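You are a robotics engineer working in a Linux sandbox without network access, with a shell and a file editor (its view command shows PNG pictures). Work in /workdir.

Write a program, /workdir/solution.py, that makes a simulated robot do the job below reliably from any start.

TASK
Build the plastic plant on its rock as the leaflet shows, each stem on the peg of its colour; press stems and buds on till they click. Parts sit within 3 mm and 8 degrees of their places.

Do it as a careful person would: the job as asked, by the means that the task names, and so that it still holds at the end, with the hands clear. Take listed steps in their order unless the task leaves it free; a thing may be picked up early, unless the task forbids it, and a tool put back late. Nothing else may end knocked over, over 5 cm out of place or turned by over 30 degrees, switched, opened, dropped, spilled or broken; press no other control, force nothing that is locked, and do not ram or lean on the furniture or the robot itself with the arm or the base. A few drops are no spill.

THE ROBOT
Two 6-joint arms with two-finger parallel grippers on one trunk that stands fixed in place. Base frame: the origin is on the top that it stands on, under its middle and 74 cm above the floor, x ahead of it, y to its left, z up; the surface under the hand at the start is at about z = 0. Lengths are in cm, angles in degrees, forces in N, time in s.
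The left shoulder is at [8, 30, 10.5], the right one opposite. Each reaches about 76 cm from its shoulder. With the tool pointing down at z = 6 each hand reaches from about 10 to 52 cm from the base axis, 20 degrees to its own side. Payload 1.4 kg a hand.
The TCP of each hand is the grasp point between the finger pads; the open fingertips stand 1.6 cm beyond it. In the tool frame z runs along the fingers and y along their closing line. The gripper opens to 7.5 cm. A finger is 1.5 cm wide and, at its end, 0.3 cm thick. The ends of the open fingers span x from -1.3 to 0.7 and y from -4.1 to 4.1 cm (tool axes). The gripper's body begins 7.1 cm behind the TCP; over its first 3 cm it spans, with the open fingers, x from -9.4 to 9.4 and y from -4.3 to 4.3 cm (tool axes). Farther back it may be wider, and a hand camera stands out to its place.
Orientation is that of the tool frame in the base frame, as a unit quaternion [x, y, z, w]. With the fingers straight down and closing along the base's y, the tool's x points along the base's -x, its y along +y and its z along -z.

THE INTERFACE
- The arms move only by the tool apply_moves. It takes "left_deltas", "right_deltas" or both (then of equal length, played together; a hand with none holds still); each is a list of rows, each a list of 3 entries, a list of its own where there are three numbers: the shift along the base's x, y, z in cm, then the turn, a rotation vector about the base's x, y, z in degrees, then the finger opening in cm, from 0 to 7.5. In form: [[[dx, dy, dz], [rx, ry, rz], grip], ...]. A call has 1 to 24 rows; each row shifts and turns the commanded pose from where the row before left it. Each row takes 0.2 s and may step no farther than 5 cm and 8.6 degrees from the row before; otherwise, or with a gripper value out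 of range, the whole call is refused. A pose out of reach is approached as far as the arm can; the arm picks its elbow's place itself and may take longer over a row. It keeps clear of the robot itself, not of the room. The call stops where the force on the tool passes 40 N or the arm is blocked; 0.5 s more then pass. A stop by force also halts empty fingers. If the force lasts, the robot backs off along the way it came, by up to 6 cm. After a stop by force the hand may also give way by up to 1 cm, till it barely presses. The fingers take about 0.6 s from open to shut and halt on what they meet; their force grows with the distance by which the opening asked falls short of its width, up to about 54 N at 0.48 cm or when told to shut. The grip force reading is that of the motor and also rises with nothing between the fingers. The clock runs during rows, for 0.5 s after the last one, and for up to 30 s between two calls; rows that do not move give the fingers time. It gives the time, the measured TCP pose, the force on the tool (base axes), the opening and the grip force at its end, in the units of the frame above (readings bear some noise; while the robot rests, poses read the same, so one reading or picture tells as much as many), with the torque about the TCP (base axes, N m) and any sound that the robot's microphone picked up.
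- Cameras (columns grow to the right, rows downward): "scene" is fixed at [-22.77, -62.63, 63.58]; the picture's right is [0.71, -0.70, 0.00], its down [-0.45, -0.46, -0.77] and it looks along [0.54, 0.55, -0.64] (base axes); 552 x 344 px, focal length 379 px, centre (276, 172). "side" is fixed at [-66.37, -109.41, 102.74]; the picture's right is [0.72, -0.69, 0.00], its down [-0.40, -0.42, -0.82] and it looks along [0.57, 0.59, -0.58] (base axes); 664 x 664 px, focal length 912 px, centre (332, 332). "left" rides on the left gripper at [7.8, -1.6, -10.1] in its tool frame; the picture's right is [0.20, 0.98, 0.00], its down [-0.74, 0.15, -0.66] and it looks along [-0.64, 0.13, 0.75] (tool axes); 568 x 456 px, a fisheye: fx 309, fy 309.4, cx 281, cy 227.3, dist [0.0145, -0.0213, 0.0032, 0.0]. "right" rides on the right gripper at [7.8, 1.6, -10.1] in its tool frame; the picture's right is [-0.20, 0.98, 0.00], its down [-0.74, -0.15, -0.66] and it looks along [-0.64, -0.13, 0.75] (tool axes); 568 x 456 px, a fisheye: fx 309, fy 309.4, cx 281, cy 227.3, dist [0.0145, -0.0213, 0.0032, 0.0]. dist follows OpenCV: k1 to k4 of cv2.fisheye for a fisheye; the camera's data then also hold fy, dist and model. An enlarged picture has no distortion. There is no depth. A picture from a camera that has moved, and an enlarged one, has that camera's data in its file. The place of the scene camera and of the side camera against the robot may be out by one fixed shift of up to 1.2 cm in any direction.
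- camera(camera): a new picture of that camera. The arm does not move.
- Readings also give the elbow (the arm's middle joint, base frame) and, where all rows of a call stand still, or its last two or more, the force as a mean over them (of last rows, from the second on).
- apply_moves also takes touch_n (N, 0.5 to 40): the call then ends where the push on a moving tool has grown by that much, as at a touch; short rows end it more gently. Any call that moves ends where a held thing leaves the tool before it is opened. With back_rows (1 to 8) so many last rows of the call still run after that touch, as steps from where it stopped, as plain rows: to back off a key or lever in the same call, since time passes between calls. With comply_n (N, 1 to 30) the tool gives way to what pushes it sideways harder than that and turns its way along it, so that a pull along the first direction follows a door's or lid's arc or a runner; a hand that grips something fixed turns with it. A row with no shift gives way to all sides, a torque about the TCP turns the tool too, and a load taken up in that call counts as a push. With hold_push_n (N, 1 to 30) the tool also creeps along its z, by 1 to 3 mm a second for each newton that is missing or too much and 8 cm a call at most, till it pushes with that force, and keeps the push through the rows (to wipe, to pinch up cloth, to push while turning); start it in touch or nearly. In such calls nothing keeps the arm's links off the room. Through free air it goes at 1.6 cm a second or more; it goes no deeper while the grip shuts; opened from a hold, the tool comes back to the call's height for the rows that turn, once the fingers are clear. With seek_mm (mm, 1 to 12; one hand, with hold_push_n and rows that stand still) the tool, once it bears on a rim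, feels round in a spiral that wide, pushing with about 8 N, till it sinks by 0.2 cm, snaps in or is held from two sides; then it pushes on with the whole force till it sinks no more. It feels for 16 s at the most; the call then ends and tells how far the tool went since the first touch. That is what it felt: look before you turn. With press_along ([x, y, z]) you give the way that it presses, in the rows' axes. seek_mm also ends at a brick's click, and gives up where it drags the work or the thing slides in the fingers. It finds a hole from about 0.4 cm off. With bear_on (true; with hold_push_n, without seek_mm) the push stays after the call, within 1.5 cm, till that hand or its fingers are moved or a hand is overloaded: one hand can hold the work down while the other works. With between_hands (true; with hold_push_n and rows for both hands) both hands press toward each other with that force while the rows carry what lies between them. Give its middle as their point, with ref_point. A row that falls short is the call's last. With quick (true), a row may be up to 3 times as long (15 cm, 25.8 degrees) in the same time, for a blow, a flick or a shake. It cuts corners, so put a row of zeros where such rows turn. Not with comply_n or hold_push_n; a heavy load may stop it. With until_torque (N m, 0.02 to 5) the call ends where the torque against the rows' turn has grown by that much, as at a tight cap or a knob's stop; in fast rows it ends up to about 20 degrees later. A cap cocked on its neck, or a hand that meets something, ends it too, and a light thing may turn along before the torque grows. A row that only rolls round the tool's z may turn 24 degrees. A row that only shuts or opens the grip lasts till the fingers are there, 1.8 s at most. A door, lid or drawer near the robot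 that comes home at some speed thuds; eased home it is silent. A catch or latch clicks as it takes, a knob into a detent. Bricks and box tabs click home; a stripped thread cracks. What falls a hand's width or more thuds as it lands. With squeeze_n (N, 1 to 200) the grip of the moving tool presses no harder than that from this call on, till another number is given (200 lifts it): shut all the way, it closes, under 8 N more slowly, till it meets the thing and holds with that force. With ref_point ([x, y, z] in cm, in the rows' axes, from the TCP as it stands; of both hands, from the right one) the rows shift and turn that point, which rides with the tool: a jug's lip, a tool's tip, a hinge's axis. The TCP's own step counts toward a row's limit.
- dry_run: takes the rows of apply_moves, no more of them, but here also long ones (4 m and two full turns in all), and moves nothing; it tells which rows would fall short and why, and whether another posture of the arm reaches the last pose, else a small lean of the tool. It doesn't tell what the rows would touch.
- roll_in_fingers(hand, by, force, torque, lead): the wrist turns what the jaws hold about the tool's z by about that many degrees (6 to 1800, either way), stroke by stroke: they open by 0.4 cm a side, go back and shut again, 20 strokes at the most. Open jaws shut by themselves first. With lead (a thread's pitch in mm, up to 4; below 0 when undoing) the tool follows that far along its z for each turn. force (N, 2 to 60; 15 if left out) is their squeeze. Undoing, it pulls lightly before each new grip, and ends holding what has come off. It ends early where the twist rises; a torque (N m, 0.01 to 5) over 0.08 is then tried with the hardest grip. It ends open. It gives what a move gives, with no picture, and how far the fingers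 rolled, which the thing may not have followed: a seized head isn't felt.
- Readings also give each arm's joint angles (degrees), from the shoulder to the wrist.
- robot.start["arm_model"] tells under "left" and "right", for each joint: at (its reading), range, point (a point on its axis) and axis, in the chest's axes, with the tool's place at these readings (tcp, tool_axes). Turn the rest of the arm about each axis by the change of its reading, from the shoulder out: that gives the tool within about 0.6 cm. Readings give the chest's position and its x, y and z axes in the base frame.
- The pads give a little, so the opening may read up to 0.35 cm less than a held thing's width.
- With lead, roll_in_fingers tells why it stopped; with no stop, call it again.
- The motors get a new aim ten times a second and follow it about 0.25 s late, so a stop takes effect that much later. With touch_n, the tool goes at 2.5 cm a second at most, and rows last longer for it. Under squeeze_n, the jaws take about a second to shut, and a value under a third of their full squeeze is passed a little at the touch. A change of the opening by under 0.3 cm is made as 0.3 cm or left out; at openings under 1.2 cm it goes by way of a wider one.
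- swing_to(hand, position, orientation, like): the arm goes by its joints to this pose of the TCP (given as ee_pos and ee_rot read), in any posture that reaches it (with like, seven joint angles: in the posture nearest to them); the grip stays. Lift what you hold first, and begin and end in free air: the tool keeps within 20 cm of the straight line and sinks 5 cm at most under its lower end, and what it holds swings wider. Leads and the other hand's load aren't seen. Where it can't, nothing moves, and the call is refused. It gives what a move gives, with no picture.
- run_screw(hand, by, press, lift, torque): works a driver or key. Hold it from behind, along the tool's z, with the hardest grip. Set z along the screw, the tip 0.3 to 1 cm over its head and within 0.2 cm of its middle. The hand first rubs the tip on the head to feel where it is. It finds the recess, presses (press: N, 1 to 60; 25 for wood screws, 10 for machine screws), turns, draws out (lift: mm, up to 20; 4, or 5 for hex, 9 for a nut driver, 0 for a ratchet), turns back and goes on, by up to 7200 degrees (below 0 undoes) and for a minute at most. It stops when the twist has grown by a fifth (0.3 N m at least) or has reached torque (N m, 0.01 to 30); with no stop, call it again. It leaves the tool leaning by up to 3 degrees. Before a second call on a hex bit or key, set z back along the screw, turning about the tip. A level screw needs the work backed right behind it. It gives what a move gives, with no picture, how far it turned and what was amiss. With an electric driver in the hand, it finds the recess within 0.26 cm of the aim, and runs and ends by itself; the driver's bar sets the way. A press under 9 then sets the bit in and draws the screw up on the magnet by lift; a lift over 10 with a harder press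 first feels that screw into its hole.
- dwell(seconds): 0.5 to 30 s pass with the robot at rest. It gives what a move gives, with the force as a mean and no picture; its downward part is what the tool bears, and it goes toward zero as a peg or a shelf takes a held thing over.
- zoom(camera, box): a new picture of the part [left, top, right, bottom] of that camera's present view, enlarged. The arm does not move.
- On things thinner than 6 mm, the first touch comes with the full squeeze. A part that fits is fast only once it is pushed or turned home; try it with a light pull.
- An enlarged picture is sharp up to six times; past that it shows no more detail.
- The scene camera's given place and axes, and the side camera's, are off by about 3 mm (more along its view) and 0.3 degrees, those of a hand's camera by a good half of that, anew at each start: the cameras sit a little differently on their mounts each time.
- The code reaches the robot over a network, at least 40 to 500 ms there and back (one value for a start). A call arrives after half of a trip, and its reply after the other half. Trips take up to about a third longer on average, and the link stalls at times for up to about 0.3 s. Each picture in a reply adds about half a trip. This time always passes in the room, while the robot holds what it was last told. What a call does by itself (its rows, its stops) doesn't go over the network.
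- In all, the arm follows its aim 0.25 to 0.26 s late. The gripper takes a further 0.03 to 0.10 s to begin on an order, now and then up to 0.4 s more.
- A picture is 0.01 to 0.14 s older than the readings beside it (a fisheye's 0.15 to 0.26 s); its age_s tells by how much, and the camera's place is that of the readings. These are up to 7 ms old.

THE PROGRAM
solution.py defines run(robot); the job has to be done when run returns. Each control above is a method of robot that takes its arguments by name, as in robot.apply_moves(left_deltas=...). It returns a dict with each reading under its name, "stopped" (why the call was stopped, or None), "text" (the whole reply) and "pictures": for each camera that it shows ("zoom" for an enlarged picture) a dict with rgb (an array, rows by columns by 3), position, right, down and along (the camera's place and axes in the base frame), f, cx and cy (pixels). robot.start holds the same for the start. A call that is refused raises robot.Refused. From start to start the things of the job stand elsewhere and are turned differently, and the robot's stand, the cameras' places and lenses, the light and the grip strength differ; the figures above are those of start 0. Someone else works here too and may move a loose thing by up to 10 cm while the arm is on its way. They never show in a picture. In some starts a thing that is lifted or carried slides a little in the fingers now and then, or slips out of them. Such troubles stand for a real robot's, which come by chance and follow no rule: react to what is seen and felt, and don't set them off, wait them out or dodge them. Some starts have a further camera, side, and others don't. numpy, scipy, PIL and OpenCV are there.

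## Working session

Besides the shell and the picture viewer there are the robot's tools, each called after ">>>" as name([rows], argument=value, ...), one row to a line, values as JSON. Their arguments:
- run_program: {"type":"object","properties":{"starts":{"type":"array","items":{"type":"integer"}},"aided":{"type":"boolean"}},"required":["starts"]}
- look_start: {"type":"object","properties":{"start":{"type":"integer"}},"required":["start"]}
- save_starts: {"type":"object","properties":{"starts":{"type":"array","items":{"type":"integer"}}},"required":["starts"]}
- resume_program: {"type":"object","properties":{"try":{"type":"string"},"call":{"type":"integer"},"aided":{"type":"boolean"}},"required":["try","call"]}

Start 0 reads:
t: 0.0
left_ee_pos: [39.74, 29.35, 11.28]
left_ee_rot: [-0.003, 1.0, -0.006, -0.006]
left_force: [-0.2, 0.4, 0.8]
left_moment: [-0.03, -0.02, 0.0]
left_gripper_width: 7.49
left_grip_force: 0.1
left_joint angles: [0.6, 25.2, 0.0, 76.6, 78.9, 89.2, 0.9]
left_elbow: [19.21, 29.9, 34.39]
right_ee_pos: [39.85, -29.36, 12.12]
right_ee_rot: [0.003, 1.0, 0.008, -0.009]
right_force: [0.4, 0.1, -0.2]
right_moment: [0.02, -0.03, -0.01]
right_gripper_width: 7.49
right_grip_force: 0.1
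right_joint angles: [0.5, 25.9, 0.0, 73.8, 81.4, 89.1, 0.9]
right_elbow: [19.5, -29.92, 34.3]
chest position: [-0.01, 0.0, 10.5]
chest axes: [[1.0, 0.0, 0.0], [0.0, 1.0, 0.0], [0.0, 0.0, 1.0]]
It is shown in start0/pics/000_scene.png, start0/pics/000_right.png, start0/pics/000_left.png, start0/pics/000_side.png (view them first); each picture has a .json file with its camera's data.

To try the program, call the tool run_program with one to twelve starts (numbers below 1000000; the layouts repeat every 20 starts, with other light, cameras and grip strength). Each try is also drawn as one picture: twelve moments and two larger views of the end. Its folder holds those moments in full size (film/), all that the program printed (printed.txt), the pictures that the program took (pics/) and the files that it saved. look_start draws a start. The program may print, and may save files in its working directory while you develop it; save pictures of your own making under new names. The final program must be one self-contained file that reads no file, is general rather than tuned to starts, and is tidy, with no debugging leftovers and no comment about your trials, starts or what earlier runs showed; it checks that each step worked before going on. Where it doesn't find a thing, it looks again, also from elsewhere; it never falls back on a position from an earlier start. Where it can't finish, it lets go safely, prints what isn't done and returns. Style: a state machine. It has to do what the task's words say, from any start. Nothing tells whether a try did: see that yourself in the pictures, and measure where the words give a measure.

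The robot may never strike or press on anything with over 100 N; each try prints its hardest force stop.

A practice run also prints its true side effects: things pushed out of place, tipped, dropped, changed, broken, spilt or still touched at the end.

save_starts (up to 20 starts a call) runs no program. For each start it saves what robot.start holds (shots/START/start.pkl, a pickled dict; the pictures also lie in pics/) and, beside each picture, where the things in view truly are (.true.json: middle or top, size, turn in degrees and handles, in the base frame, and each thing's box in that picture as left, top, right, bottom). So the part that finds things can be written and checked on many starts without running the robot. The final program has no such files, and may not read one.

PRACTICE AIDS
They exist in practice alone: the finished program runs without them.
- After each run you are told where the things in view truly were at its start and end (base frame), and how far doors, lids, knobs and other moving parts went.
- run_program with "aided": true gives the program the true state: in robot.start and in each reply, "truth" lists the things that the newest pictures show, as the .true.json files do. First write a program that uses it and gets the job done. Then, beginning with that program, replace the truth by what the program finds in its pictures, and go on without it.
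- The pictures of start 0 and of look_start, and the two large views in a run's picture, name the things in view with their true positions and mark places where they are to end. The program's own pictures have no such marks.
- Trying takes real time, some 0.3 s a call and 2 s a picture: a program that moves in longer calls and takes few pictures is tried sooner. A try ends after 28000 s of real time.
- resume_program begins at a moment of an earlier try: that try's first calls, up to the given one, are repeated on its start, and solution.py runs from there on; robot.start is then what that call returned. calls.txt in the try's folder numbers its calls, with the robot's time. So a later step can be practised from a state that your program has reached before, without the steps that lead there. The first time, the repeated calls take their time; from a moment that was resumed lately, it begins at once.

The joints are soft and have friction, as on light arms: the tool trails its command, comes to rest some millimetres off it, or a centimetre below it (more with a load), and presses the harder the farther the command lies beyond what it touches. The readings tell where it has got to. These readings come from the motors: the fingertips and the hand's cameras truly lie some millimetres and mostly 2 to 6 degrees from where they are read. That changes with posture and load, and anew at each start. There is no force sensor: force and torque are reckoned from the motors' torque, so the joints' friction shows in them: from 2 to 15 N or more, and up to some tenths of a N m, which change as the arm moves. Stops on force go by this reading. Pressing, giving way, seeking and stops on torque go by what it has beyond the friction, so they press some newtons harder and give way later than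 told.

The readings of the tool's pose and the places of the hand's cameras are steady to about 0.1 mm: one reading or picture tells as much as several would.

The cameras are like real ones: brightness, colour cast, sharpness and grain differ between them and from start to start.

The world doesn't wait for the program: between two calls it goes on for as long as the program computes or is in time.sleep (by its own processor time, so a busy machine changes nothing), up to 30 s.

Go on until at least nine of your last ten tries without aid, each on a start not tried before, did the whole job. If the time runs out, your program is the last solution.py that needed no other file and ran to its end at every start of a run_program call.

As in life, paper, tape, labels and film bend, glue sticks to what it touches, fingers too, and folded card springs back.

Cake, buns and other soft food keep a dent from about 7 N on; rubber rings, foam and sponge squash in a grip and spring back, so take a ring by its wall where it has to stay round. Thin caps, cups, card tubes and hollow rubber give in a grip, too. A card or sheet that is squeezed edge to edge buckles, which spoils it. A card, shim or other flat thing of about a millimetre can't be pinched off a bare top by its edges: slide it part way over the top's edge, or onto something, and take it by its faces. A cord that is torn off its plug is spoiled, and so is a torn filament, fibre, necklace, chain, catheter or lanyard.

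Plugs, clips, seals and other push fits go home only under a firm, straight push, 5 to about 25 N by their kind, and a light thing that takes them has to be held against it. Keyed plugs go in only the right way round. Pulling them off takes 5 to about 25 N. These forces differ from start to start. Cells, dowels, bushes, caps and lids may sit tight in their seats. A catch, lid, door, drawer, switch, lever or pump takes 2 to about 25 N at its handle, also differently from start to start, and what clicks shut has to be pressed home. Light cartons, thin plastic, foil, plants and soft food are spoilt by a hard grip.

```bash
cd /workdir; ls -laR . | head -50; cat start0/pics/*.json; nproc; free -g; python3 -V; pip list 2>/dev/null
```

```text
.:
total 16
drwxr-xr-x  4 agent agent 4096 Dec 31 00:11 .
drwxr-xr-x 22 root  root  4096 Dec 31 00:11 ..
drwxr-xr-x  2 agent agent 4096 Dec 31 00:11 pics
drwxr-xr-x  3 agent agent 4096 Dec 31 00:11 start0

./pics:
total 8
drwxr-xr-x 2 agent agent 4096 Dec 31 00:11 .
drwxr-xr-x 4 agent agent 4096 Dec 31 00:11 ..

./start0:
total 12
drwxr-xr-x 3 agent agent 4096 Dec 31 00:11 .
drwxr-xr-x 4 agent agent 4096 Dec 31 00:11 ..
drwxr-xr-x 2 agent agent 4096 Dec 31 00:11 pics

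./start0/pics:
total 1632
drwxr-xr-x 2 agent agent   4096 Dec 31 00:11 .
drwxr-xr-x 3 agent agent   4096 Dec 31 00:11 ..
-rw-r--r-- 1 agent agent    268 Jan  1  1970 000_left.json
-rw-r--r-- 1 agent agent 390531 Jan  1  1970 000_left.png
-rw-r--r-- 1 agent agent    269 Jan  1  1970 000_right.json
-rw-r--r-- 1 agent agent 359124 Jan  1  1970 000_right.png
-rw-r--r-- 1 agent agent    194 Jan  1  1970 000_scene.json
-rw-r--r-- 1 agent agent 282471 Jan  1  1970 000_scene.png
-rw-r--r-- 1 agent agent    198 Jan  1  1970 000_side.json
-rw-r--r-- 1 agent agent 607101 Jan  1  1970 000_side.png
{"position": [32.11, 27.83, 21.47], "right": [-0.207, 0.9783, -0.0103], "down": [0.7461, 0.1646, 0.6453], "along": [0.6329, 0.1258, -0.7639], "f": 309.0, "cx": 281.0, "cy": 227.3, "fy": 309.4, "dist": [0.0145, -0.0213, 0.0032, 0.0], "model": "fisheye", "age_s": 0.196}{"position": [32.42, -27.86, 22.4], "right": [0.2097, 0.9777, 0.0107], "down": [0.7493, -0.1678, 0.6406], "along": [0.6281, -0.1263, -0.7678], "f": 309.0, "cx": 281.0, "cy": 227.3, "fy": 309.4, "dist": [0.0145, -0.0213, 0.0032, 0.0], "model": "fisheye", "age_s": 0.179}{"position": [-22.77, -62.63, 63.58], "right": [0.714, -0.7001, 0.0], "down": [-0.4476, -0.4564, -0.769], "along": [0.5384, 0.5491, -0.6393], "f": 378.7, "cx": 276.0, "cy": 172.0, "age_s": 0.04}{"position": [-66.37, -109.41, 102.74], "right": [0.7193, -0.6947, 0.0], "down": [-0.4017, -0.4159, -0.8159], "along": [0.5668, 0.5868, -0.5782], "f": 912.2, "cx": 332.0, "cy": 332.0, "age_s": 0.03}2
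               total        used        free      shared  buff/cache   available
Mem:               3           0           3           0           0           3
Swap:              0           0           0
Python 3.13.15
```

View /workdir/start0/pics/000_scene.png

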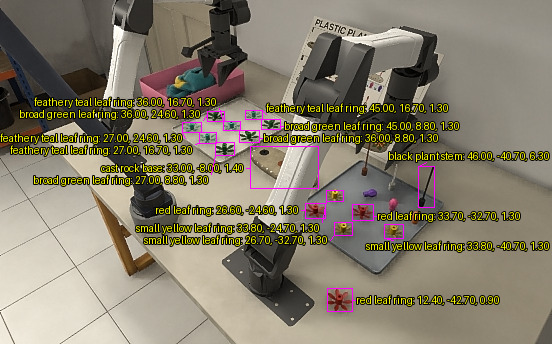

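View /workdir/start0/pics/000_right.png

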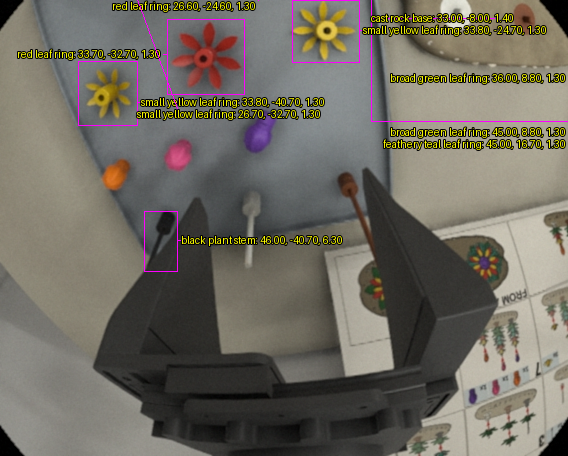

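View /workdir/start0/pics/000_left.png

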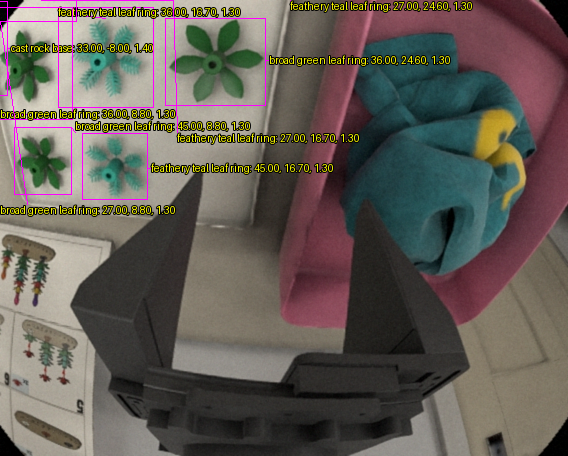

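View /workdir/start0/pics/000_side.png

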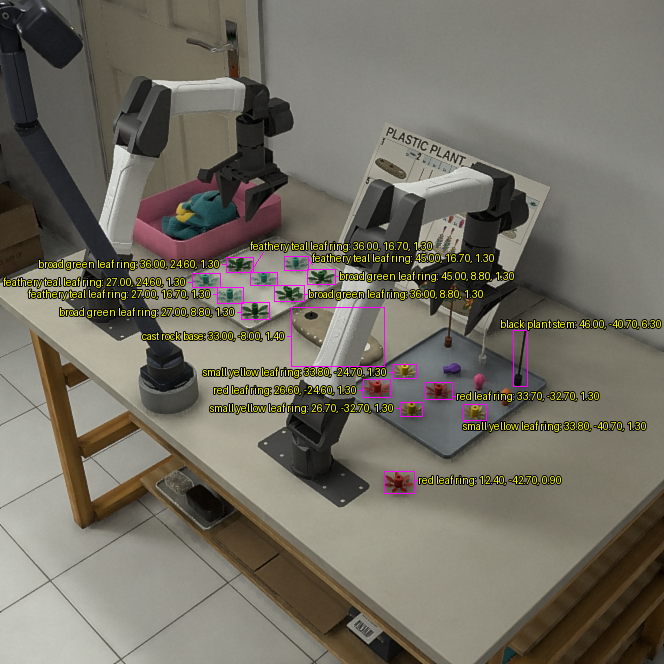

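>>> save_starts(starts=[0,1,2,3,4,5,6,7,8,9,10,11,12,13,14,15,16,17,18,19])

```text
shots/0: start.pkl, pics/000_scene.true.json, pics/000_right.true.json, pics/000_left.true.json, pics/000_side.true.json
shots/1: start.pkl, pics/000_scene.true.json, pics/000_right.true.json, pics/000_left.true.json, pics/000_side.true.json
shots/2: start.pkl, pics/000_scene.true.json, pics/000_right.true.json, pics/000_left.true.json, pics/000_side.true.json
shots/3: start.pkl, pics/000_scene.true.json, pics/000_right.true.json, pics/000_left.true.json, pics/000_side.true.json
shots/4: start.pkl, pics/000_scene.true.json, pics/000_right.true.json, pics/000_left.true.json, pics/000_side.true.json
shots/5: start.pkl, pics/000_scene.true.json, pics/000_right.true.json, pics/000_left.true.json, pics/000_side.true.json
shots/6: start.pkl, pics/000_scene.true.json, pics/000_right.true.json, pics/000_left.true.json, pics/000_side.true.json
shots/7: start.pkl, pics/000_scene.true.json, pics/000_right.true.json, pics/000_left.true.json, pics/000_side.true.json
shots/8: start.pkl, pics/000_scene.true.json, pics/000_right.true.json, pics/000_left.true.json, pics/000_side.true.json
shots/9: start.pkl, pics/000_scene.true.json, pics/000_right.true.json, pics/000_left.true.json, pics/000_side.true.json
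shots/10: start.pkl, pics/000_scene.true.json, pics/000_right.true.json, pics/000_left.true.json, pics/000_side.true.json
shots/11: start.pkl, pics/000_scene.true.json, pics/000_right.true.json, pics/000_left.true.json, pics/000_side.true.json
shots/12: start.pkl, pics/000_scene.true.json, pics/000_right.true.json, pics/000_left.true.json, pics/000_side.true.json
shots/13: start.pkl, pics/000_scene.true.json, pics/000_right.true.json, pics/000_left.true.json, pics/000_side.true.json
shots/14: start.pkl, pics/000_scene.true.json, pics/000_right.true.json, pics/000_left.true.json, pics/000_side.true.json
shots/15: start.pkl, pics/000_scene.true.json, pics/000_right.true.json, pics/000_left.true.json, pics/000_side.true.json
shots/16: start.pkl, pics/000_scene.true.json, pics/000_right.true.json, pics/000_left.true.json, pics/000_side.true.json
shots/17: start.pkl, pics/000_scene.true.json, pics/000_right.true.json, pics/000_left.true.json, pics/000_side.true.json
shots/18: start.pkl, pics/000_scene.true.json, pics/000_right.true.json, pics/000_left.true.json, pics/000_side.true.json
shots/19: start.pkl, pics/000_scene.true.json, pics/000_right.true.json, pics/000_left.true.json, pics/000_side.true.json
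```

```bash
cd /workdir; mkdir -p tmp; python3 -c "
import pickle, numpy as np, cv2
ims=[]
for s in range(20):
    d=pickle.load(open(f'shots/{s}/start.pkl','rb'))
    print(s, list(d['pictures']), d['left_ee_pos'], d['right_ee_pos'], d['chest position'], d['pictures']['scene']['position'], d['pictures']['scene']['f'], d['pictures']['right']['f'], d['pictures']['right']['rgb'].shape, d['pictures']['scene']['rgb'].shape)
    im=d['pictures']['scene']['rgb'][:,:,::-1].copy()
    im=cv2.resize(im,(552,344))
    cv2.putText(im,str(s),(5,25),0,1,(0,255,255),2)
    ims.append(im)
for k in range(2):
    a=ims[k*10:k*10+10]+[ims[0]*0]*2
    cv2.imwrite(f'tmp/scenes{k}.png',np.vstack([np.hstack(a[i*3:i*3+3]) for i in range(4)]))
"
python3 -c "
import json,glob
for s in range(20):
    seen={}
    for f in glob.glob(f'/workdir/shots/{s}/pics/*.true.json'):
        for t in json.load(open(f))['things']:
            seen[(t['name'],tuple(t['centre']))]=t
    print('---',s)
    for k in sorted(seen): print('  ',k,seen[k]['size'],seen[k]['yaw'])
" | head -130
```

```text
0 ['scene', 'right', 'left', 'side'] [39.74, 29.35, 11.28] [39.85, -29.36, 12.12] [-0.01, 0.0, 10.5] [-22.77 -62.63  63.58] 378.7 309.0 (456, 568, 3) (344, 552, 3)
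1 ['scene', 'right', 'left', 'side'] [39.77, 29.33, 11.61] [39.73, -29.52, 12.27] [-0.0, -0.0, 10.49] [ -35.22 -104.16  138.29] 472.6 309.0 (456, 568, 3) (344, 552, 3)
2 ['scene', 'right', 'left', 'side'] [39.85, 29.27, 11.22] [39.82, -29.38, 12.14] [0.01, 0.0, 10.51] [-21.13  74.51 100.91] 472.6 309.0 (456, 568, 3) (344, 552, 3)
3 ['scene', 'right', 'left', 'side'] [39.72, 29.36, 11.3] [39.84, -29.34, 12.17] [0.0, 0.0, 10.5] [  1.42  74.32 110.43] 472.6 309.0 (456, 568, 3) (344, 552, 3)
4 ['scene', 'right', 'left', 'side'] [39.78, 29.3, 11.31] [39.92, -29.4, 12.14] [0.0, -0.0, 10.5] [ 0.88 58.08 76.71] 365.6 309.0 (456, 568, 3) (344, 552, 3)
5 ['scene', 'right', 'left', 'side'] [39.77, 29.37, 11.25] [39.73, -29.43, 12.14] [-0.0, -0.01, 10.51] [-36.48 -84.5  145.37] 472.6 309.0 (456, 568, 3) (344, 552, 3)
6 ['scene', 'right', 'left', 'side'] [39.84, 29.34, 11.29] [39.79, -29.37, 12.15] [0.01, -0.01, 10.49] [16.47 90.12 67.62] 363.5 309.0 (456, 568, 3) (344, 552, 3)
7 ['scene', 'right', 'left', 'side'] [39.8, 29.32, 11.16] [39.81, -29.26, 12.11] [0.0, 0.01, 10.5] [-28.93 -66.9  107.06] 472.6 309.0 (456, 568, 3) (344, 552, 3)
8 ['scene', 'right', 'left', 'side'] [39.83, 29.29, 11.13] [39.91, -29.48, 12.14] [0.0, 0.01, 10.51] [-0.52 52.41 81.62] 364.1 309.0 (456, 568, 3) (344, 552, 3)
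9 ['scene', 'right', 'left', 'side'] [39.83, 29.36, 11.21] [39.86, -29.43, 12.1] [-0.01, -0.0, 10.49] [-10.22  61.88  66.79] 396.9 309.0 (456, 568, 3) (344, 552, 3)
10 ['scene', 'right', 'left', 'side'] [39.78, 29.35, 11.42] [39.72, -29.44, 12.24] [0.0, -0.0, 10.5] [ -67.27 -101.01  103.24] 472.6 309.0 (456, 568, 3) (344, 552, 3)
11 ['scene', 'right', 'left', 'side'] [39.82, 29.38, 11.2] [39.86, -29.39, 12.08] [0.02, -0.01, 10.5] [-0.64 55.02 79.5 ] 371.2 309.0 (456, 568, 3) (344, 552, 3)
12 ['scene', 'right', 'left', 'side'] [39.82, 29.33, 10.72] [39.85, -29.35, 12.04] [-0.01, -0.01, 10.49] [-26.9   57.55 111.03] 472.6 309.0 (456, 568, 3) (344, 552, 3)
13 ['scene', 'right', 'left', 'side'] [39.83, 29.41, 12.01] [39.9, -29.42, 12.07] [-0.01, -0.02, 10.49] [ -64.01 -108.04  108.15] 472.6 309.0 (456, 568, 3) (344, 552, 3)
14 ['scene', 'right', 'left', 'side'] [39.73, 29.39, 11.45] [39.77, -29.37, 12.24] [-0.0, -0.01, 10.49] [-29.26  76.27  94.66] 472.6 309.0 (456, 568, 3) (344, 552, 3)
15 ['scene', 'right', 'left', 'side'] [39.77, 29.34, 11.28] [39.81, -29.37, 12.1] [-0.0, -0.01, 10.48] [20.52 62.65 82.28] 342.3 309.0 (456, 568, 3) (344, 552, 3)
16 ['scene', 'right', 'left', 'side'] [39.71, 29.25, 11.25] [39.72, -29.34, 12.17] [0.0, -0.0, 10.51] [-0.18 57.17 76.05] 359.2 309.0 (456, 568, 3) (344, 552, 3)
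17 ['scene', 'right', 'left', 'side'] [39.8, 29.34, 11.3] [39.86, -29.32, 12.17] [-0.0, 0.01, 10.51] [-13.36  67.3  111.65] 472.6 309.0 (456, 568, 3) (344, 552, 3)
18 ['scene', 'right', 'left', 'side'] [39.83, 29.34, 12.17] [39.74, -29.31, 12.1] [0.01, 0.01, 10.48] [ -20.64 -103.38  129.08] 472.6 309.0 (456, 568, 3) (344, 552, 3)
19 ['scene', 'right', 'left', 'side'] [39.82, 29.35, 11.21] [39.9, -29.39, 12.12] [0.01, -0.01, 10.5] [-27.71  80.65  90.51] 472.6 309.0 (456, 568, 3) (344, 552, 3)
--- 0
   ('black plant stem', (46.0, -40.7, 6.3)) [1.4, 1.4, 11.7] -90.0
   ('broad green leaf ring', (27.0, 8.8, 1.3)) [6.2, 5.4, 1.8] 112.0
   ('broad green leaf ring', (36.0, 8.8, 1.3)) [6.2, 5.4, 1.8] 124.0
   ('broad green leaf ring', (36.0, 24.6, 1.3)) [6.2, 5.4, 1.8] 101.0
   ('broad green leaf ring', (45.0, 8.8, 1.3)) [6.2, 5.4, 1.8] 90.0
   ('cast rock base', (33.0, -8.0, 1.4)) [21.3, 8.8, 2.8] -90.0
   ('feathery teal leaf ring', (27.0, 16.7, 1.3)) [5.8, 5.4, 1.8] 170.0
   ('feathery teal leaf ring', (27.0, 24.6, 1.3)) [5.8, 5.4, 1.8] 147.0
   ('feathery teal leaf ring', (36.0, 16.7, 1.3)) [5.8, 5.4, 1.8] 136.0
   ('feathery teal leaf ring', (45.0, 16.7, 1.3)) [5.8, 5.4, 1.8] 113.0
   ('red leaf ring', (12.4, -42.7, 0.9)) [4.8, 4.9, 1.8] -158.0
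   ('red leaf ring', (26.6, -24.6, 1.3)) [4.8, 4.9, 1.8] 135.0
   ('red leaf ring', (33.7, -32.7, 1.3)) [4.8, 4.9, 1.8] 159.0
   ('small yellow leaf ring', (26.7, -32.7, 1.3)) [4.2, 4.2, 1.8] 158.0
   ('small yellow leaf ring', (33.8, -40.7, 1.3)) [4.2, 4.2, 1.8] -178.0
   ('small yellow leaf ring', (33.8, -24.7, 1.3)) [4.2, 4.2, 1.8] -144.0
--- 1
   ('black plant stem', (46.1, -40.5, 6.3)) [1.4, 1.4, 11.7] -90.0
   ('broad green leaf ring', (27.4, 9.1, 1.3)) [6.2, 5.4, 1.8] 112.0
   ('broad green leaf ring', (36.4, 9.1, 1.3)) [6.2, 5.4, 1.8] 124.0
   ('broad green leaf ring', (36.4, 24.9, 1.3)) [6.2, 5.4, 1.8] 101.0
   ('broad green leaf ring', (45.4, 9.0, 1.3)) [6.2, 5.4, 1.8] 90.0
   ('cast rock base', (33.3, -7.7, 1.4)) [21.3, 8.8, 2.8] -90.0
   ('feathery teal leaf ring', (27.4, 17.0, 1.3)) [5.8, 5.4, 1.8] 170.0
   ('feathery teal leaf ring', (27.4, 24.9, 1.3)) [5.8, 5.4, 1.8] 147.0
   ('feathery teal leaf ring', (36.4, 17.0, 1.3)) [5.8, 5.4, 1.8] 136.0
   ('feathery teal leaf ring', (45.4, 16.9, 1.3)) [5.8, 5.4, 1.8] 113.0
   ('red leaf ring', (21.2, -50.6, 0.9)) [4.8, 4.9, 1.8] -130.0
   ('red leaf ring', (26.8, -24.3, 1.3)) [4.8, 4.9, 1.8] 135.0
   ('red leaf ring', (33.8, -32.4, 1.3)) [4.8, 4.9, 1.8] 159.0
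   ('small yellow leaf ring', (26.9, -32.4, 1.3)) [4.2, 4.2, 1.8] 158.0
   ('small yellow leaf ring', (33.9, -40.4, 1.3)) [4.2, 4.2, 1.8] -178.0
   ('small yellow leaf ring', (34.0, -24.4, 1.3)) [4.2, 4.2, 1.8] -144.0
--- 2
   ('black plant stem', (46.0, -30.7, 6.3)) [1.4, 1.4, 11.7] -90.0
   ('broad green leaf ring', (27.0, 18.8, 1.3)) [6.2, 5.4, 1.8] 112.0
   ('broad green leaf ring', (36.0, 18.8, 1.3)) [6.2, 5.4, 1.8] 124.0
   ('broad green leaf ring', (36.0, 34.6, 1.3)) [6.2, 5.4, 1.8] 101.0
   ('broad green leaf ring', (45.0, 18.8, 1.3)) [6.2, 5.4, 1.8] 90.0
   ('cast rock base', (33.0, 2.0, 1.4)) [21.3, 8.8, 2.8] -90.0
   ('feathery teal leaf ring', (27.0, 26.7, 1.3)) [5.8, 5.4, 1.8] 170.0
   ('feathery teal leaf ring', (27.0, 34.6, 1.3)) [5.8, 5.4, 1.8] 147.0
   ('feathery teal leaf ring', (36.0, 26.7, 1.3)) [5.8, 5.4, 1.8] 136.0
   ('feathery teal leaf ring', (45.0, 26.7, 1.3)) [5.8, 5.4, 1.8] 113.0
   ('red leaf ring', (15.5, -33.1, 0.9)) [4.8, 4.9, 1.8] -100.0
   ('red leaf ring', (26.6, -14.6, 1.3)) [4.8, 4.9, 1.8] 135.0
   ('red leaf ring', (33.7, -22.7, 1.3)) [4.8, 4.9, 1.8] 159.0
   ('small yellow leaf ring', (26.7, -22.7, 1.3)) [4.2, 4.2, 1.8] 158.0
   ('small yellow leaf ring', (33.8, -30.7, 1.3)) [4.2, 4.2, 1.8] -178.0
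   ('small yellow leaf ring', (33.8, -14.7, 1.3)) [4.2, 4.2, 1.8] -144.0
--- 3
   ('black plant stem', (46.0, -30.7, 6.3)) [1.4, 1.4, 11.7] -90.0
   ('broad green leaf ring', (27.0, 18.8, 1.3)) [6.2, 5.4, 1.8] 112.0
   ('broad green leaf ring', (36.0, 18.8, 1.3)) [6.2, 5.4, 1.8] 124.0
   ('broad green leaf ring', (36.0, 34.6, 1.3)) [6.2, 5.4, 1.8] 101.0
   ('broad green leaf ring', (45.0, 18.8, 1.3)) [6.2, 5.4, 1.8] 90.0
   ('cast rock base', (33.0, 2.0, 1.4)) [21.3, 8.8, 2.8] -90.0
   ('feathery teal leaf ring', (27.0, 26.7, 1.3)) [5.8, 5.4, 1.8] 170.0
   ('feathery teal leaf ring', (27.0, 34.6, 1.3)) [5.8, 5.4, 1.8] 147.0
   ('feathery teal leaf ring', (36.0, 26.7, 1.3)) [5.8, 5.4, 1.8] 136.0
   ('feathery teal leaf ring', (45.0, 26.7, 1.3)) [5.8, 5.4, 1.8] 113.0
   ('red leaf ring', (16.2, -30.4, 0.9)) [4.8, 4.9, 1.8] -34.0
   ('red leaf ring', (26.6, -14.6, 1.3)) [4.8, 4.9, 1.8] 135.0
   ('red leaf ring', (33.7, -22.7, 1.3)) [4.8, 4.9, 1.8] 159.0
   ('small yellow leaf ring', (26.7, -22.7, 1.3)) [4.2, 4.2, 1.8] 158.0
   ('small yellow leaf ring', (33.8, -30.7, 1.3)) [4.2, 4.2, 1.8] -178.0
   ('small yellow leaf ring', (33.8, -14.7, 1.3)) [4.2, 4.2, 1.8] -144.0
--- 4
   ('black plant stem', (46.3, -30.4, 6.3)) [1.4, 1.4, 11.7] -90.0
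   ('broad green leaf ring', (27.5, 19.2, 1.3)) [6.2, 5.4, 1.8] 112.0
   ('broad green leaf ring', (36.5, 19.1, 1.3)) [6.2, 5.4, 1.8] 124.0
   ('broad green leaf ring', (36.6, 34.9, 1.3)) [6.2, 5.4, 1.8] 101.0
   ('broad green leaf ring', (45.5, 19.1, 1.3)) [6.2, 5.4, 1.8] 90.0
   ('cast rock base', (33.4, 2.4, 1.4)) [21.3, 8.8, 2.8] -90.0
   ('feathery teal leaf ring', (27.5, 27.1, 1.3)) [5.8, 5.4, 1.8] 170.0
   ('feathery teal leaf ring', (27.6, 35.0, 1.3)) [5.8, 5.4, 1.8] 147.0
   ('feathery teal leaf ring', (36.5, 27.0, 1.3)) [5.8, 5.4, 1.8] 136.0
   ('feathery teal leaf ring', (45.5, 27.0, 1.3)) [5.8, 5.4, 1.8] 113.0
   ('red leaf ring', (25.3, -39.7, 0.9)) [4.8, 4.9, 1.8] -156.0
   ('red leaf ring', (27.0, -14.2, 1.3)) [4.8, 4.9, 1.8] 135.0
   ('red leaf ring', (34.0, -22.3, 1.3)) [4.8, 4.9, 1.8] 159.0
   ('small yellow leaf ring', (27.0, -22.3, 1.3)) [4.2, 4.2, 1.8] 158.0
   ('small yellow leaf ring', (34.1, -30.3, 1.3)) [4.2, 4.2, 1.8] -178.0
   ('small yellow leaf ring', (34.2, -14.3, 1.3)) [4.2, 4.2, 1.8] -144.0
--- 5
   ('black plant stem', (46.0, -40.7, 6.3)) [1.4, 1.4, 11.7] -90.0
   ('broad green leaf ring', (27.0, 8.8, 1.3)) [6.2, 5.4, 1.8] 112.0
   ('broad green leaf ring', (36.0, 8.8, 1.3)) [6.2, 5.4, 1.8] 124.0
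   ('broad green leaf ring', (36.0, 24.6, 1.3)) [6.2, 5.4, 1.8] 101.0
   ('broad green leaf ring', (45.0, 8.8, 1.3)) [6.2, 5.4, 1.8] 90.0
   ('cast rock base', (33.0, -8.0, 1.4)) [21.3, 8.8, 2.8] -90.0
   ('feathery teal leaf ring', (27.0, 16.7, 1.3)) [5.8, 5.4, 1.8] 170.0
   ('feathery teal leaf ring', (27.0, 24.6, 1.3)) [5.8, 5.4, 1.8] 147.0
   ('feathery teal leaf ring', (36.0, 16.7, 1.3)) [5.8, 5.4, 1.8] 136.0
   ('feathery teal leaf ring', (45.0, 16.7, 1.3)) [5.8, 5.4, 1.8] 113.0
   ('red leaf ring', (11.4, -41.2, 0.9)) [4.8, 4.9, 1.8] 61.0
   ('red leaf ring', (26.6, -24.6, 1.3)) [4.8, 4.9, 1.8] 135.0
   ('red leaf ring', (33.7, -32.7, 1.3)) [4.8, 4.9, 1.8] 159.0
   ('small yellow leaf ring', (26.7, -32.7, 1.3)) [4.2, 4.2, 1.8] 158.0
   ('small yellow leaf ring', (33.8, -40.7, 1.3)) [4.2, 4.2, 1.8] -178.0
   ('small yellow leaf ring', (33.8, -24.7, 1.3)) [4.2, 4.2, 1.8] -144.0
--- 6
   ('black plant stem', (46.0, -10.7, 6.3)) [1.4, 1.4, 11.7] -90.0
   ('broad green leaf ring', (27.0, 38.8, 1.3)) [6.2, 5.4, 1.8] 112.0
   ('broad green leaf ring', (36.0, 38.8, 1.3)) [6.2, 5.4, 1.8] 124.0
   ('broad green leaf ring', (36.0, 54.6, 1.3)) [6.2, 5.4, 1.8] 101.0
   ('broad green leaf ring', (45.0, 38.8, 1.3)) [6.2, 5.4, 1.8] 90.0
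   ('cast rock base', (33.0, 22.0, 1.4)) [21.3, 8.8, 2.8] -90.0
   ('feathery teal leaf ring', (27.0, 46.7, 1.3)) [5.8, 5.4, 1.8] 170.0
   ('feathery teal leaf ring', (27.0, 54.6, 1.3)) [5.8, 5.4, 1.8] 147.0
   ('feathery teal leaf ring', (36.0, 46.7, 1.3)) [5.8, 5.4, 1.8] 136.0
   ('feathery teal leaf ring', (45.0, 46.7, 1.3)) [5.8, 5.4, 1.8] 113.0
   ('red leaf ring', (9.8, -12.0, 0.9)) [4.8, 4.9, 1.8] 20.0
   ('red leaf ring', (26.6, 5.4, 1.3)) [4.8, 4.9, 1.8] 135.0
   ('red leaf ring', (33.7, -2.7, 1.3)) [4.8, 4.9, 1.8] 159.0
   ('small yellow leaf ring', (26.7, -2.7, 1.3)) [4.2, 4.2, 1.8] 158.0
   ('small yellow leaf ring', (33.8, -10.7, 1.3)) [4.2, 4.2, 1.8] -178.0
   ('small yellow leaf ring', (33.8, 5.3, 1.3)) [4.2, 4.2, 1.8] -144.0
--- 7
   ('black plant stem', (46.0, -35.7, 6.3)) [1.4, 1.4, 11.7] -90.0
   ('broad green leaf ring', (27.0, 13.8, 1.3)) [6.2, 5.4, 1.8] 112.0
   ('broad green leaf ring', (36.0, 13.8, 1.3)) [6.2, 5.4, 1.8] 124.0
   ('broad green leaf ring', (36.0, 29.6, 1.3)) [6.2, 5.4, 1.8] 101.0
   ('broad green leaf ring', (45.0, 13.8, 1.3)) [6.2, 5.4, 1.8] 90.0
   ('cast rock base', (33.0, -3.0, 1.4)) [21.3, 8.8, 2.8] -90.0
   ('feathery teal leaf ring', (27.0, 21.7, 1.3)) [5.8, 5.4, 1.8] 170.0
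   ('feathery teal leaf ring', (27.0, 29.6, 1.3)) [5.8, 5.4, 1.8] 147.0
   ('feathery teal leaf ring', (36.0, 21.7, 1.3)) [5.8, 5.4, 1.8] 136.0
   ('feathery teal leaf ring', (45.0, 21.7, 1.3)) [5.8, 5.4, 1.8] 113.0Exception ignored on flushing sys.stdout:
BrokenPipeError: [Errno 32] Broken pipe
```

View /workdir/tmp/scenes0.png

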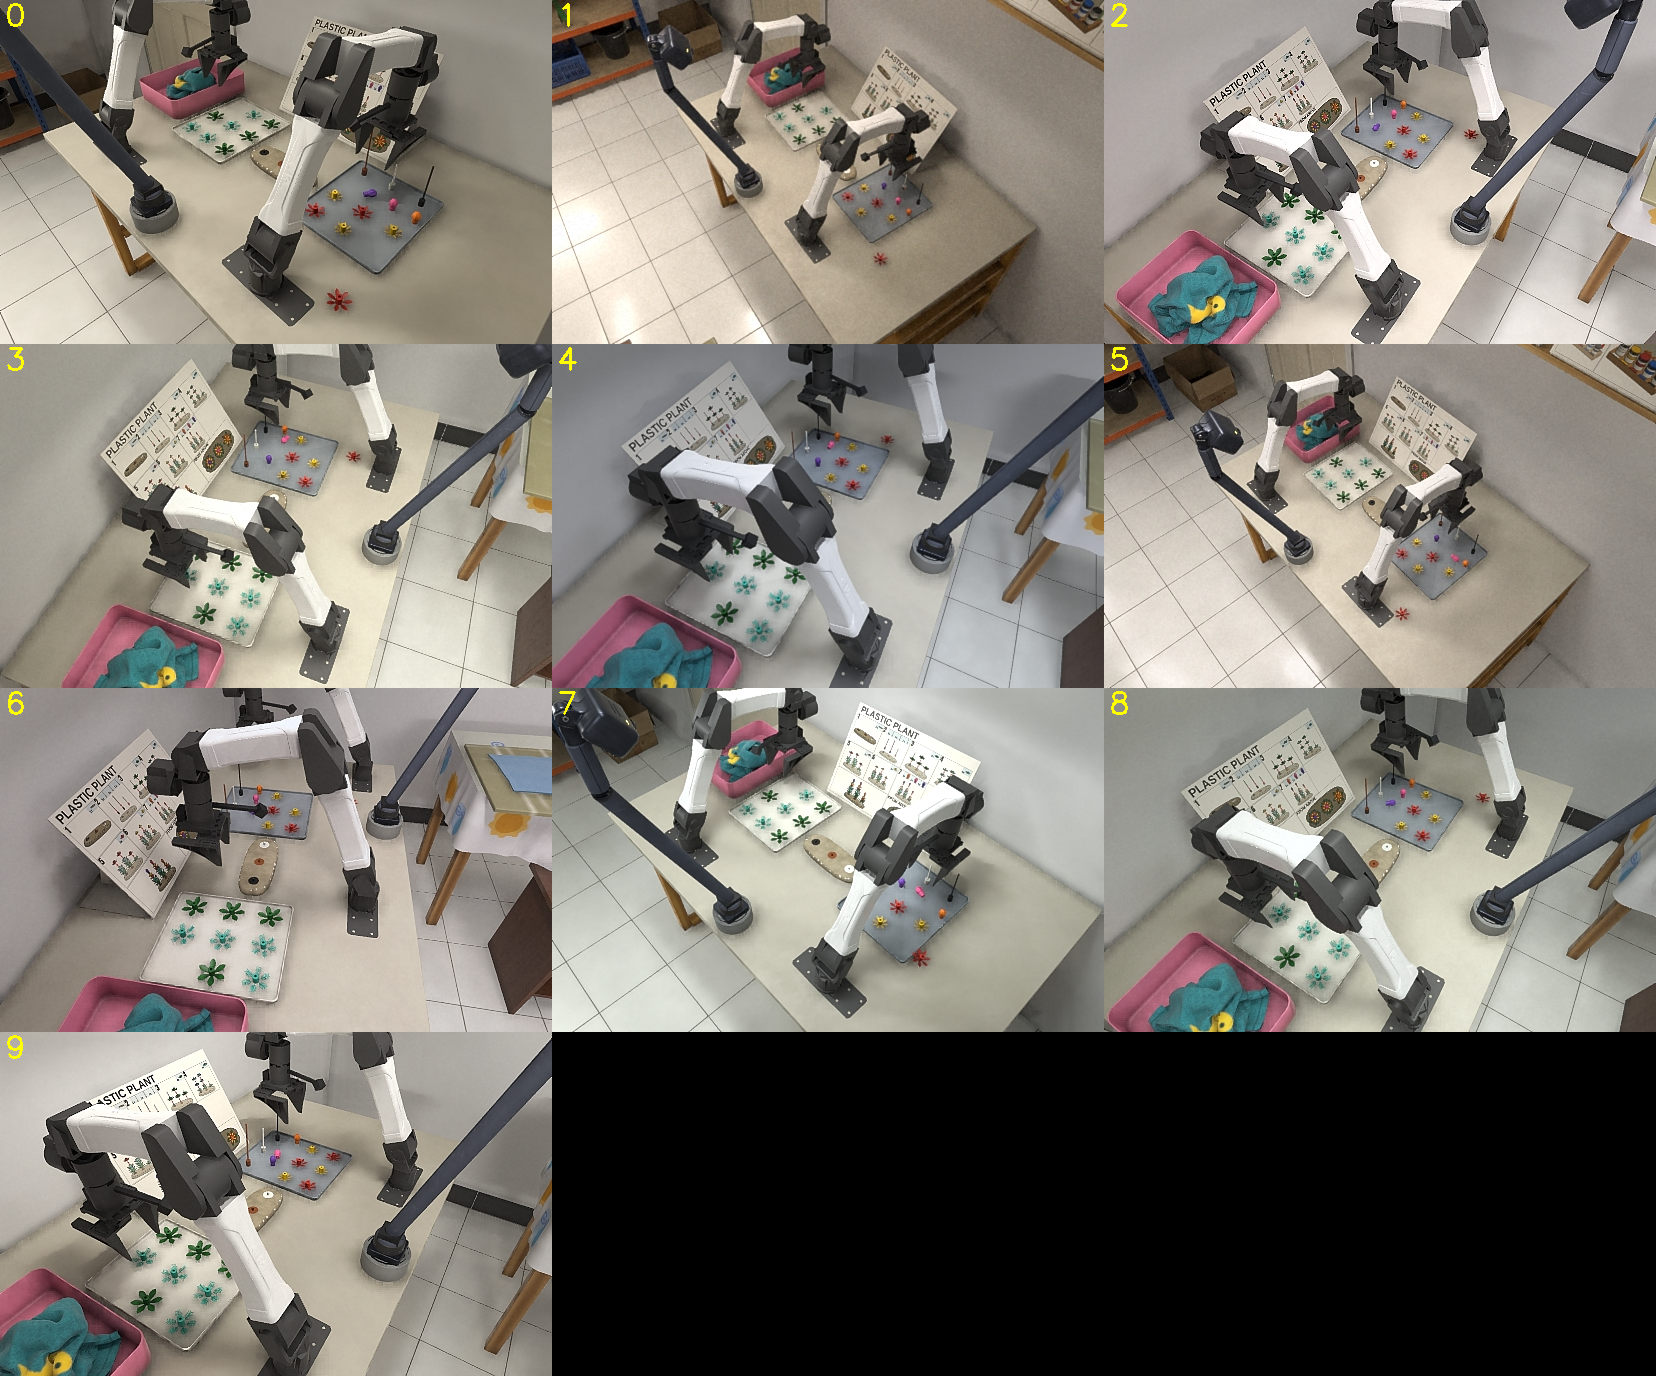

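View /workdir/tmp/scenes1.png

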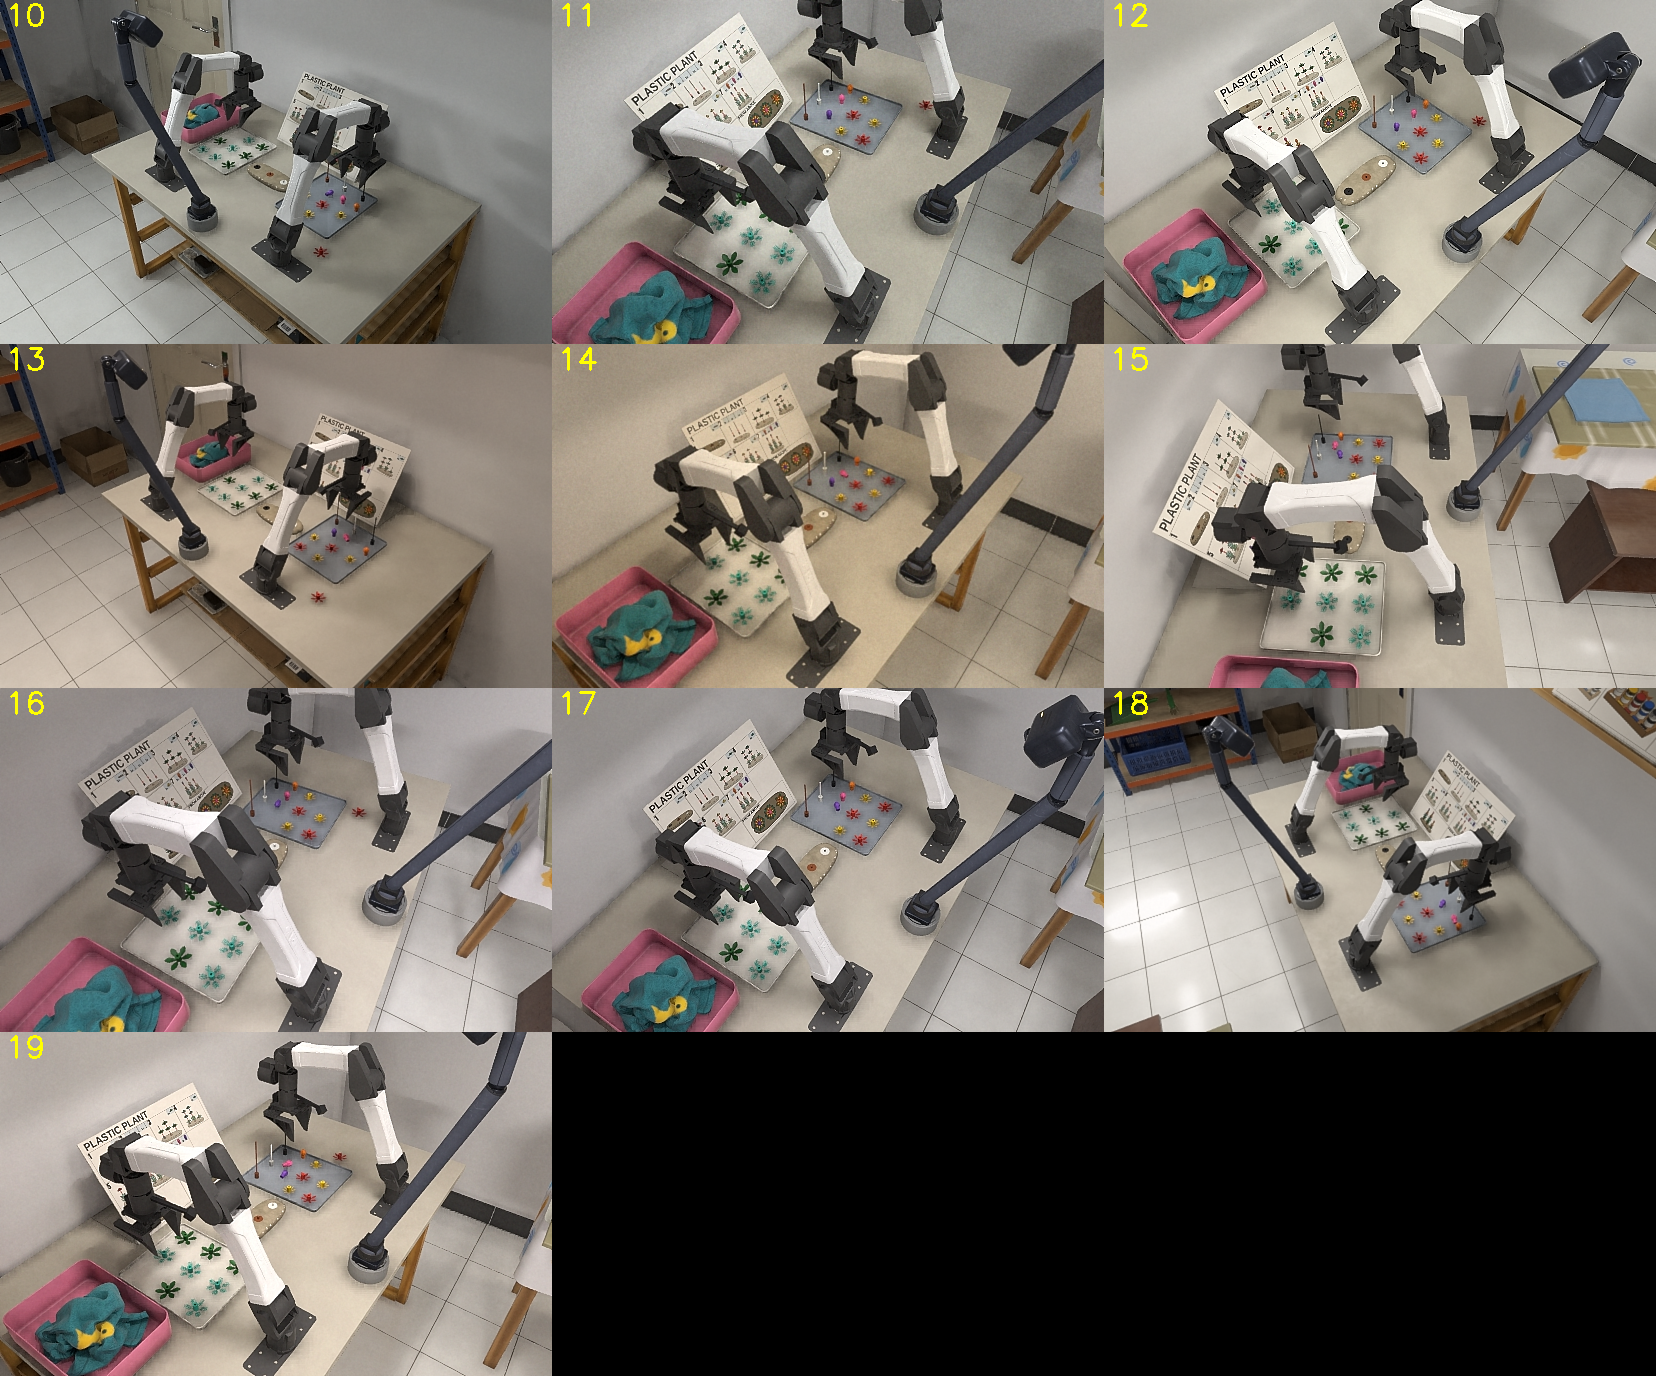

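```bash
cd /workdir; python3 -c "
import json,glob
for s in range(20):
    seen={}
    for f in glob.glob(f'/workdir/shots/{s}/pics/*.true.json'):
        for t in json.load(open(f))['things']:
            seen[(t['name'],tuple(t['centre']))]=t
    rock=[t for t in seen.values() if 'rock' in t['name']][0]
    print(s, len(seen), rock['centre'], rock['yaw'], [(t['name'][:5],t['centre'],t['yaw'], t['tilt']) for t in seen.values() if t['foot_top_z'][0]<0.2 and 'rock' not in t['name']], set(t['name'] for t in seen.values())-{'cast rock base','broad green leaf ring','feathery teal leaf ring','red leaf ring','small yellow leaf ring'})
"
```

```text
0 16 [33.0, -8.0, 1.4] -90.0 [('red l', [12.4, -42.7, 0.9], -158.0, 0)] {'black plant stem'}
1 16 [33.3, -7.7, 1.4] -90.0 [('red l', [21.2, -50.6, 0.9], -130.0, 0)] {'black plant stem'}
2 16 [33.0, 2.0, 1.4] -90.0 [('red l', [15.5, -33.1, 0.9], -100.0, 0)] {'black plant stem'}
3 16 [33.0, 2.0, 1.4] -90.0 [('red l', [16.2, -30.4, 0.9], -34.0, 0)] {'black plant stem'}
4 16 [33.4, 2.4, 1.4] -90.0 [('red l', [25.3, -39.7, 0.9], -156.0, 0)] {'black plant stem'}
5 16 [33.0, -8.0, 1.4] -90.0 [('red l', [11.4, -41.2, 0.9], 61.0, 0)] {'black plant stem'}
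6 16 [33.0, 22.0, 1.4] -90.0 [('red l', [9.8, -12.0, 0.9], 20.0, 0)] {'black plant stem'}
7 16 [33.0, -3.0, 1.4] -90.0 [('red l', [26.5, -41.7, 1.0], -149.0, 16)] {'black plant stem'}
8 16 [33.0, 2.0, 1.4] -90.0 [('red l', [17.9, -39.5, 0.9], 59.0, 0)] {'black plant stem'}
9 16 [33.0, 2.0, 1.4] -90.0 [] {'black plant stem'}
10 16 [33.0, 2.0, 1.4] -90.0 [('red l', [16.4, -37.0, 0.9], -12.0, 0)] {'black plant stem'}
11 16 [33.0, 2.0, 1.4] -90.0 [('red l', [16.1, -38.4, 0.9], -49.0, 0)] {'black plant stem'}
12 16 [33.0, 2.0, 1.4] -90.0 [('red l', [23.5, -39.4, 0.9], 69.0, 0)] {'black plant stem'}
13 16 [33.0, -8.0, 1.4] -90.0 [('red l', [13.9, -44.4, 0.9], -155.0, 0)] {'black plant stem'}
14 16 [33.4, 1.9, 1.4] -90.0 [] {'black plant stem'}
15 16 [33.0, 7.0, 1.4] -90.0 [] {'black plant stem'}
16 16 [33.0, 2.0, 1.4] -90.0 [('red l', [17.3, -31.3, 0.9], -13.0, 0)] {'black plant stem'}
17 16 [33.0, 2.0, 1.4] -90.0 [] {'black plant stem'}
18 16 [33.0, 2.0, 1.4] -90.0 [] {'black plant stem'}
19 16 [33.0, 2.0, 1.4] -90.0 [('red l', [30.1, -39.8, 0.9], -21.0, 0)] {'black plant stem'}
```

>>> look_start(start=6)

```text
t: 0.0
left_ee_pos: [39.84, 29.34, 11.29]
left_ee_rot: [-0.004, 1.0, -0.006, -0.004]
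left_force: [0.1, -0.4, 0.4]
left_moment: [0.0, -0.01, 0.04]
left_gripper_width: 7.49
left_grip_force: 0.1
left_joint angles: [0.6, 25.1, 0.0, 76.6, 78.7, 89.3, 1.1]
left_elbow: [19.19, 29.92, 34.39]
right_ee_pos: [39.79, -29.37, 12.15]
right_ee_rot: [0.003, 1.0, 0.006, -0.01]
right_force: [0.1, 0.9, 0.1]
right_moment: [0.03, 0.01, 0.01]
right_gripper_width: 7.49
right_grip_force: 0.1
right_joint angles: [0.6, 25.9, 0.0, 73.7, 81.6, 89.2, 0.9]
right_elbow: [19.49, -29.91, 34.31]
chest position: [0.01, -0.01, 10.49]
chest axes: [[1.0, 0.0, 0.0], [0.0, 1.0, 0.0], [0.0, 0.0, 1.0]]
pictures: runs/002_start6/pics/000_scene.png, runs/002_start6/pics/000_right.png, runs/002_start6/pics/000_left.png, runs/002_start6/pics/000_side.png
```

```bash
cd /workdir; cat > solution.py <<'EOF'
import numpy as np, pickle
from scipy.spatial.transform import Rotation as Rot
def proj(p, X):
    d=np.asarray(X,float)-p['position']
    z=d@p['along']
    return np.array([p['cx']+p['f']*(d@p['right'])/z, p['cy']+p['f']*(d@p['down'])/z])
def run(robot):
    s=robot.start
    print([k for k in s])
    print(s.get('truth'))
    print([m for m in dir(robot) if not m.startswith('__')])
    r=robot.apply_moves(left_deltas=[[[-2,1.5,1.5],[0,0,0],7.5]]*8, right_deltas=[[[-2,-1.5,1.5],[0,0,0],7.5]]*8)
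    print(r['text'], list(r['pictures']))
    rock=[t for t in s['truth'] if 'rock' in t['name']][0] if isinstance(s['truth'],list) else [t for t in s['truth']['things'] if 'rock' in t['name']][0]
    c=np.array(rock['centre'])
    for cam in ['scene','side']:
        p=robot.camera(camera=cam)['pictures'][cam]
        for X,w in [(c+[22,0,13],24),(c+[24,9,19],12),(c+[24,-9,19],12),(c+[20,9,7],12),(c+[20,-9,7],12),(c,13),(c+[3,-24,3],16),(c+[13,-24,5],11)]:
            u=proj(p,X); d=(X-p['position'])@p['along']; h=w*p['f']/d
            try:
                r=robot.zoom(camera=cam, box=[int(u[0]-h),int(u[1]-h),int(u[0]+h),int(u[1]+h)])
                z=r['pictures']['zoom']
                print(cam, u,h,z['rgb'].shape,z['f'],z['cx'],z['cy'], r['t'])
            except robot.Refused as e: print(e)
EOF
```

```text
(no output)
```

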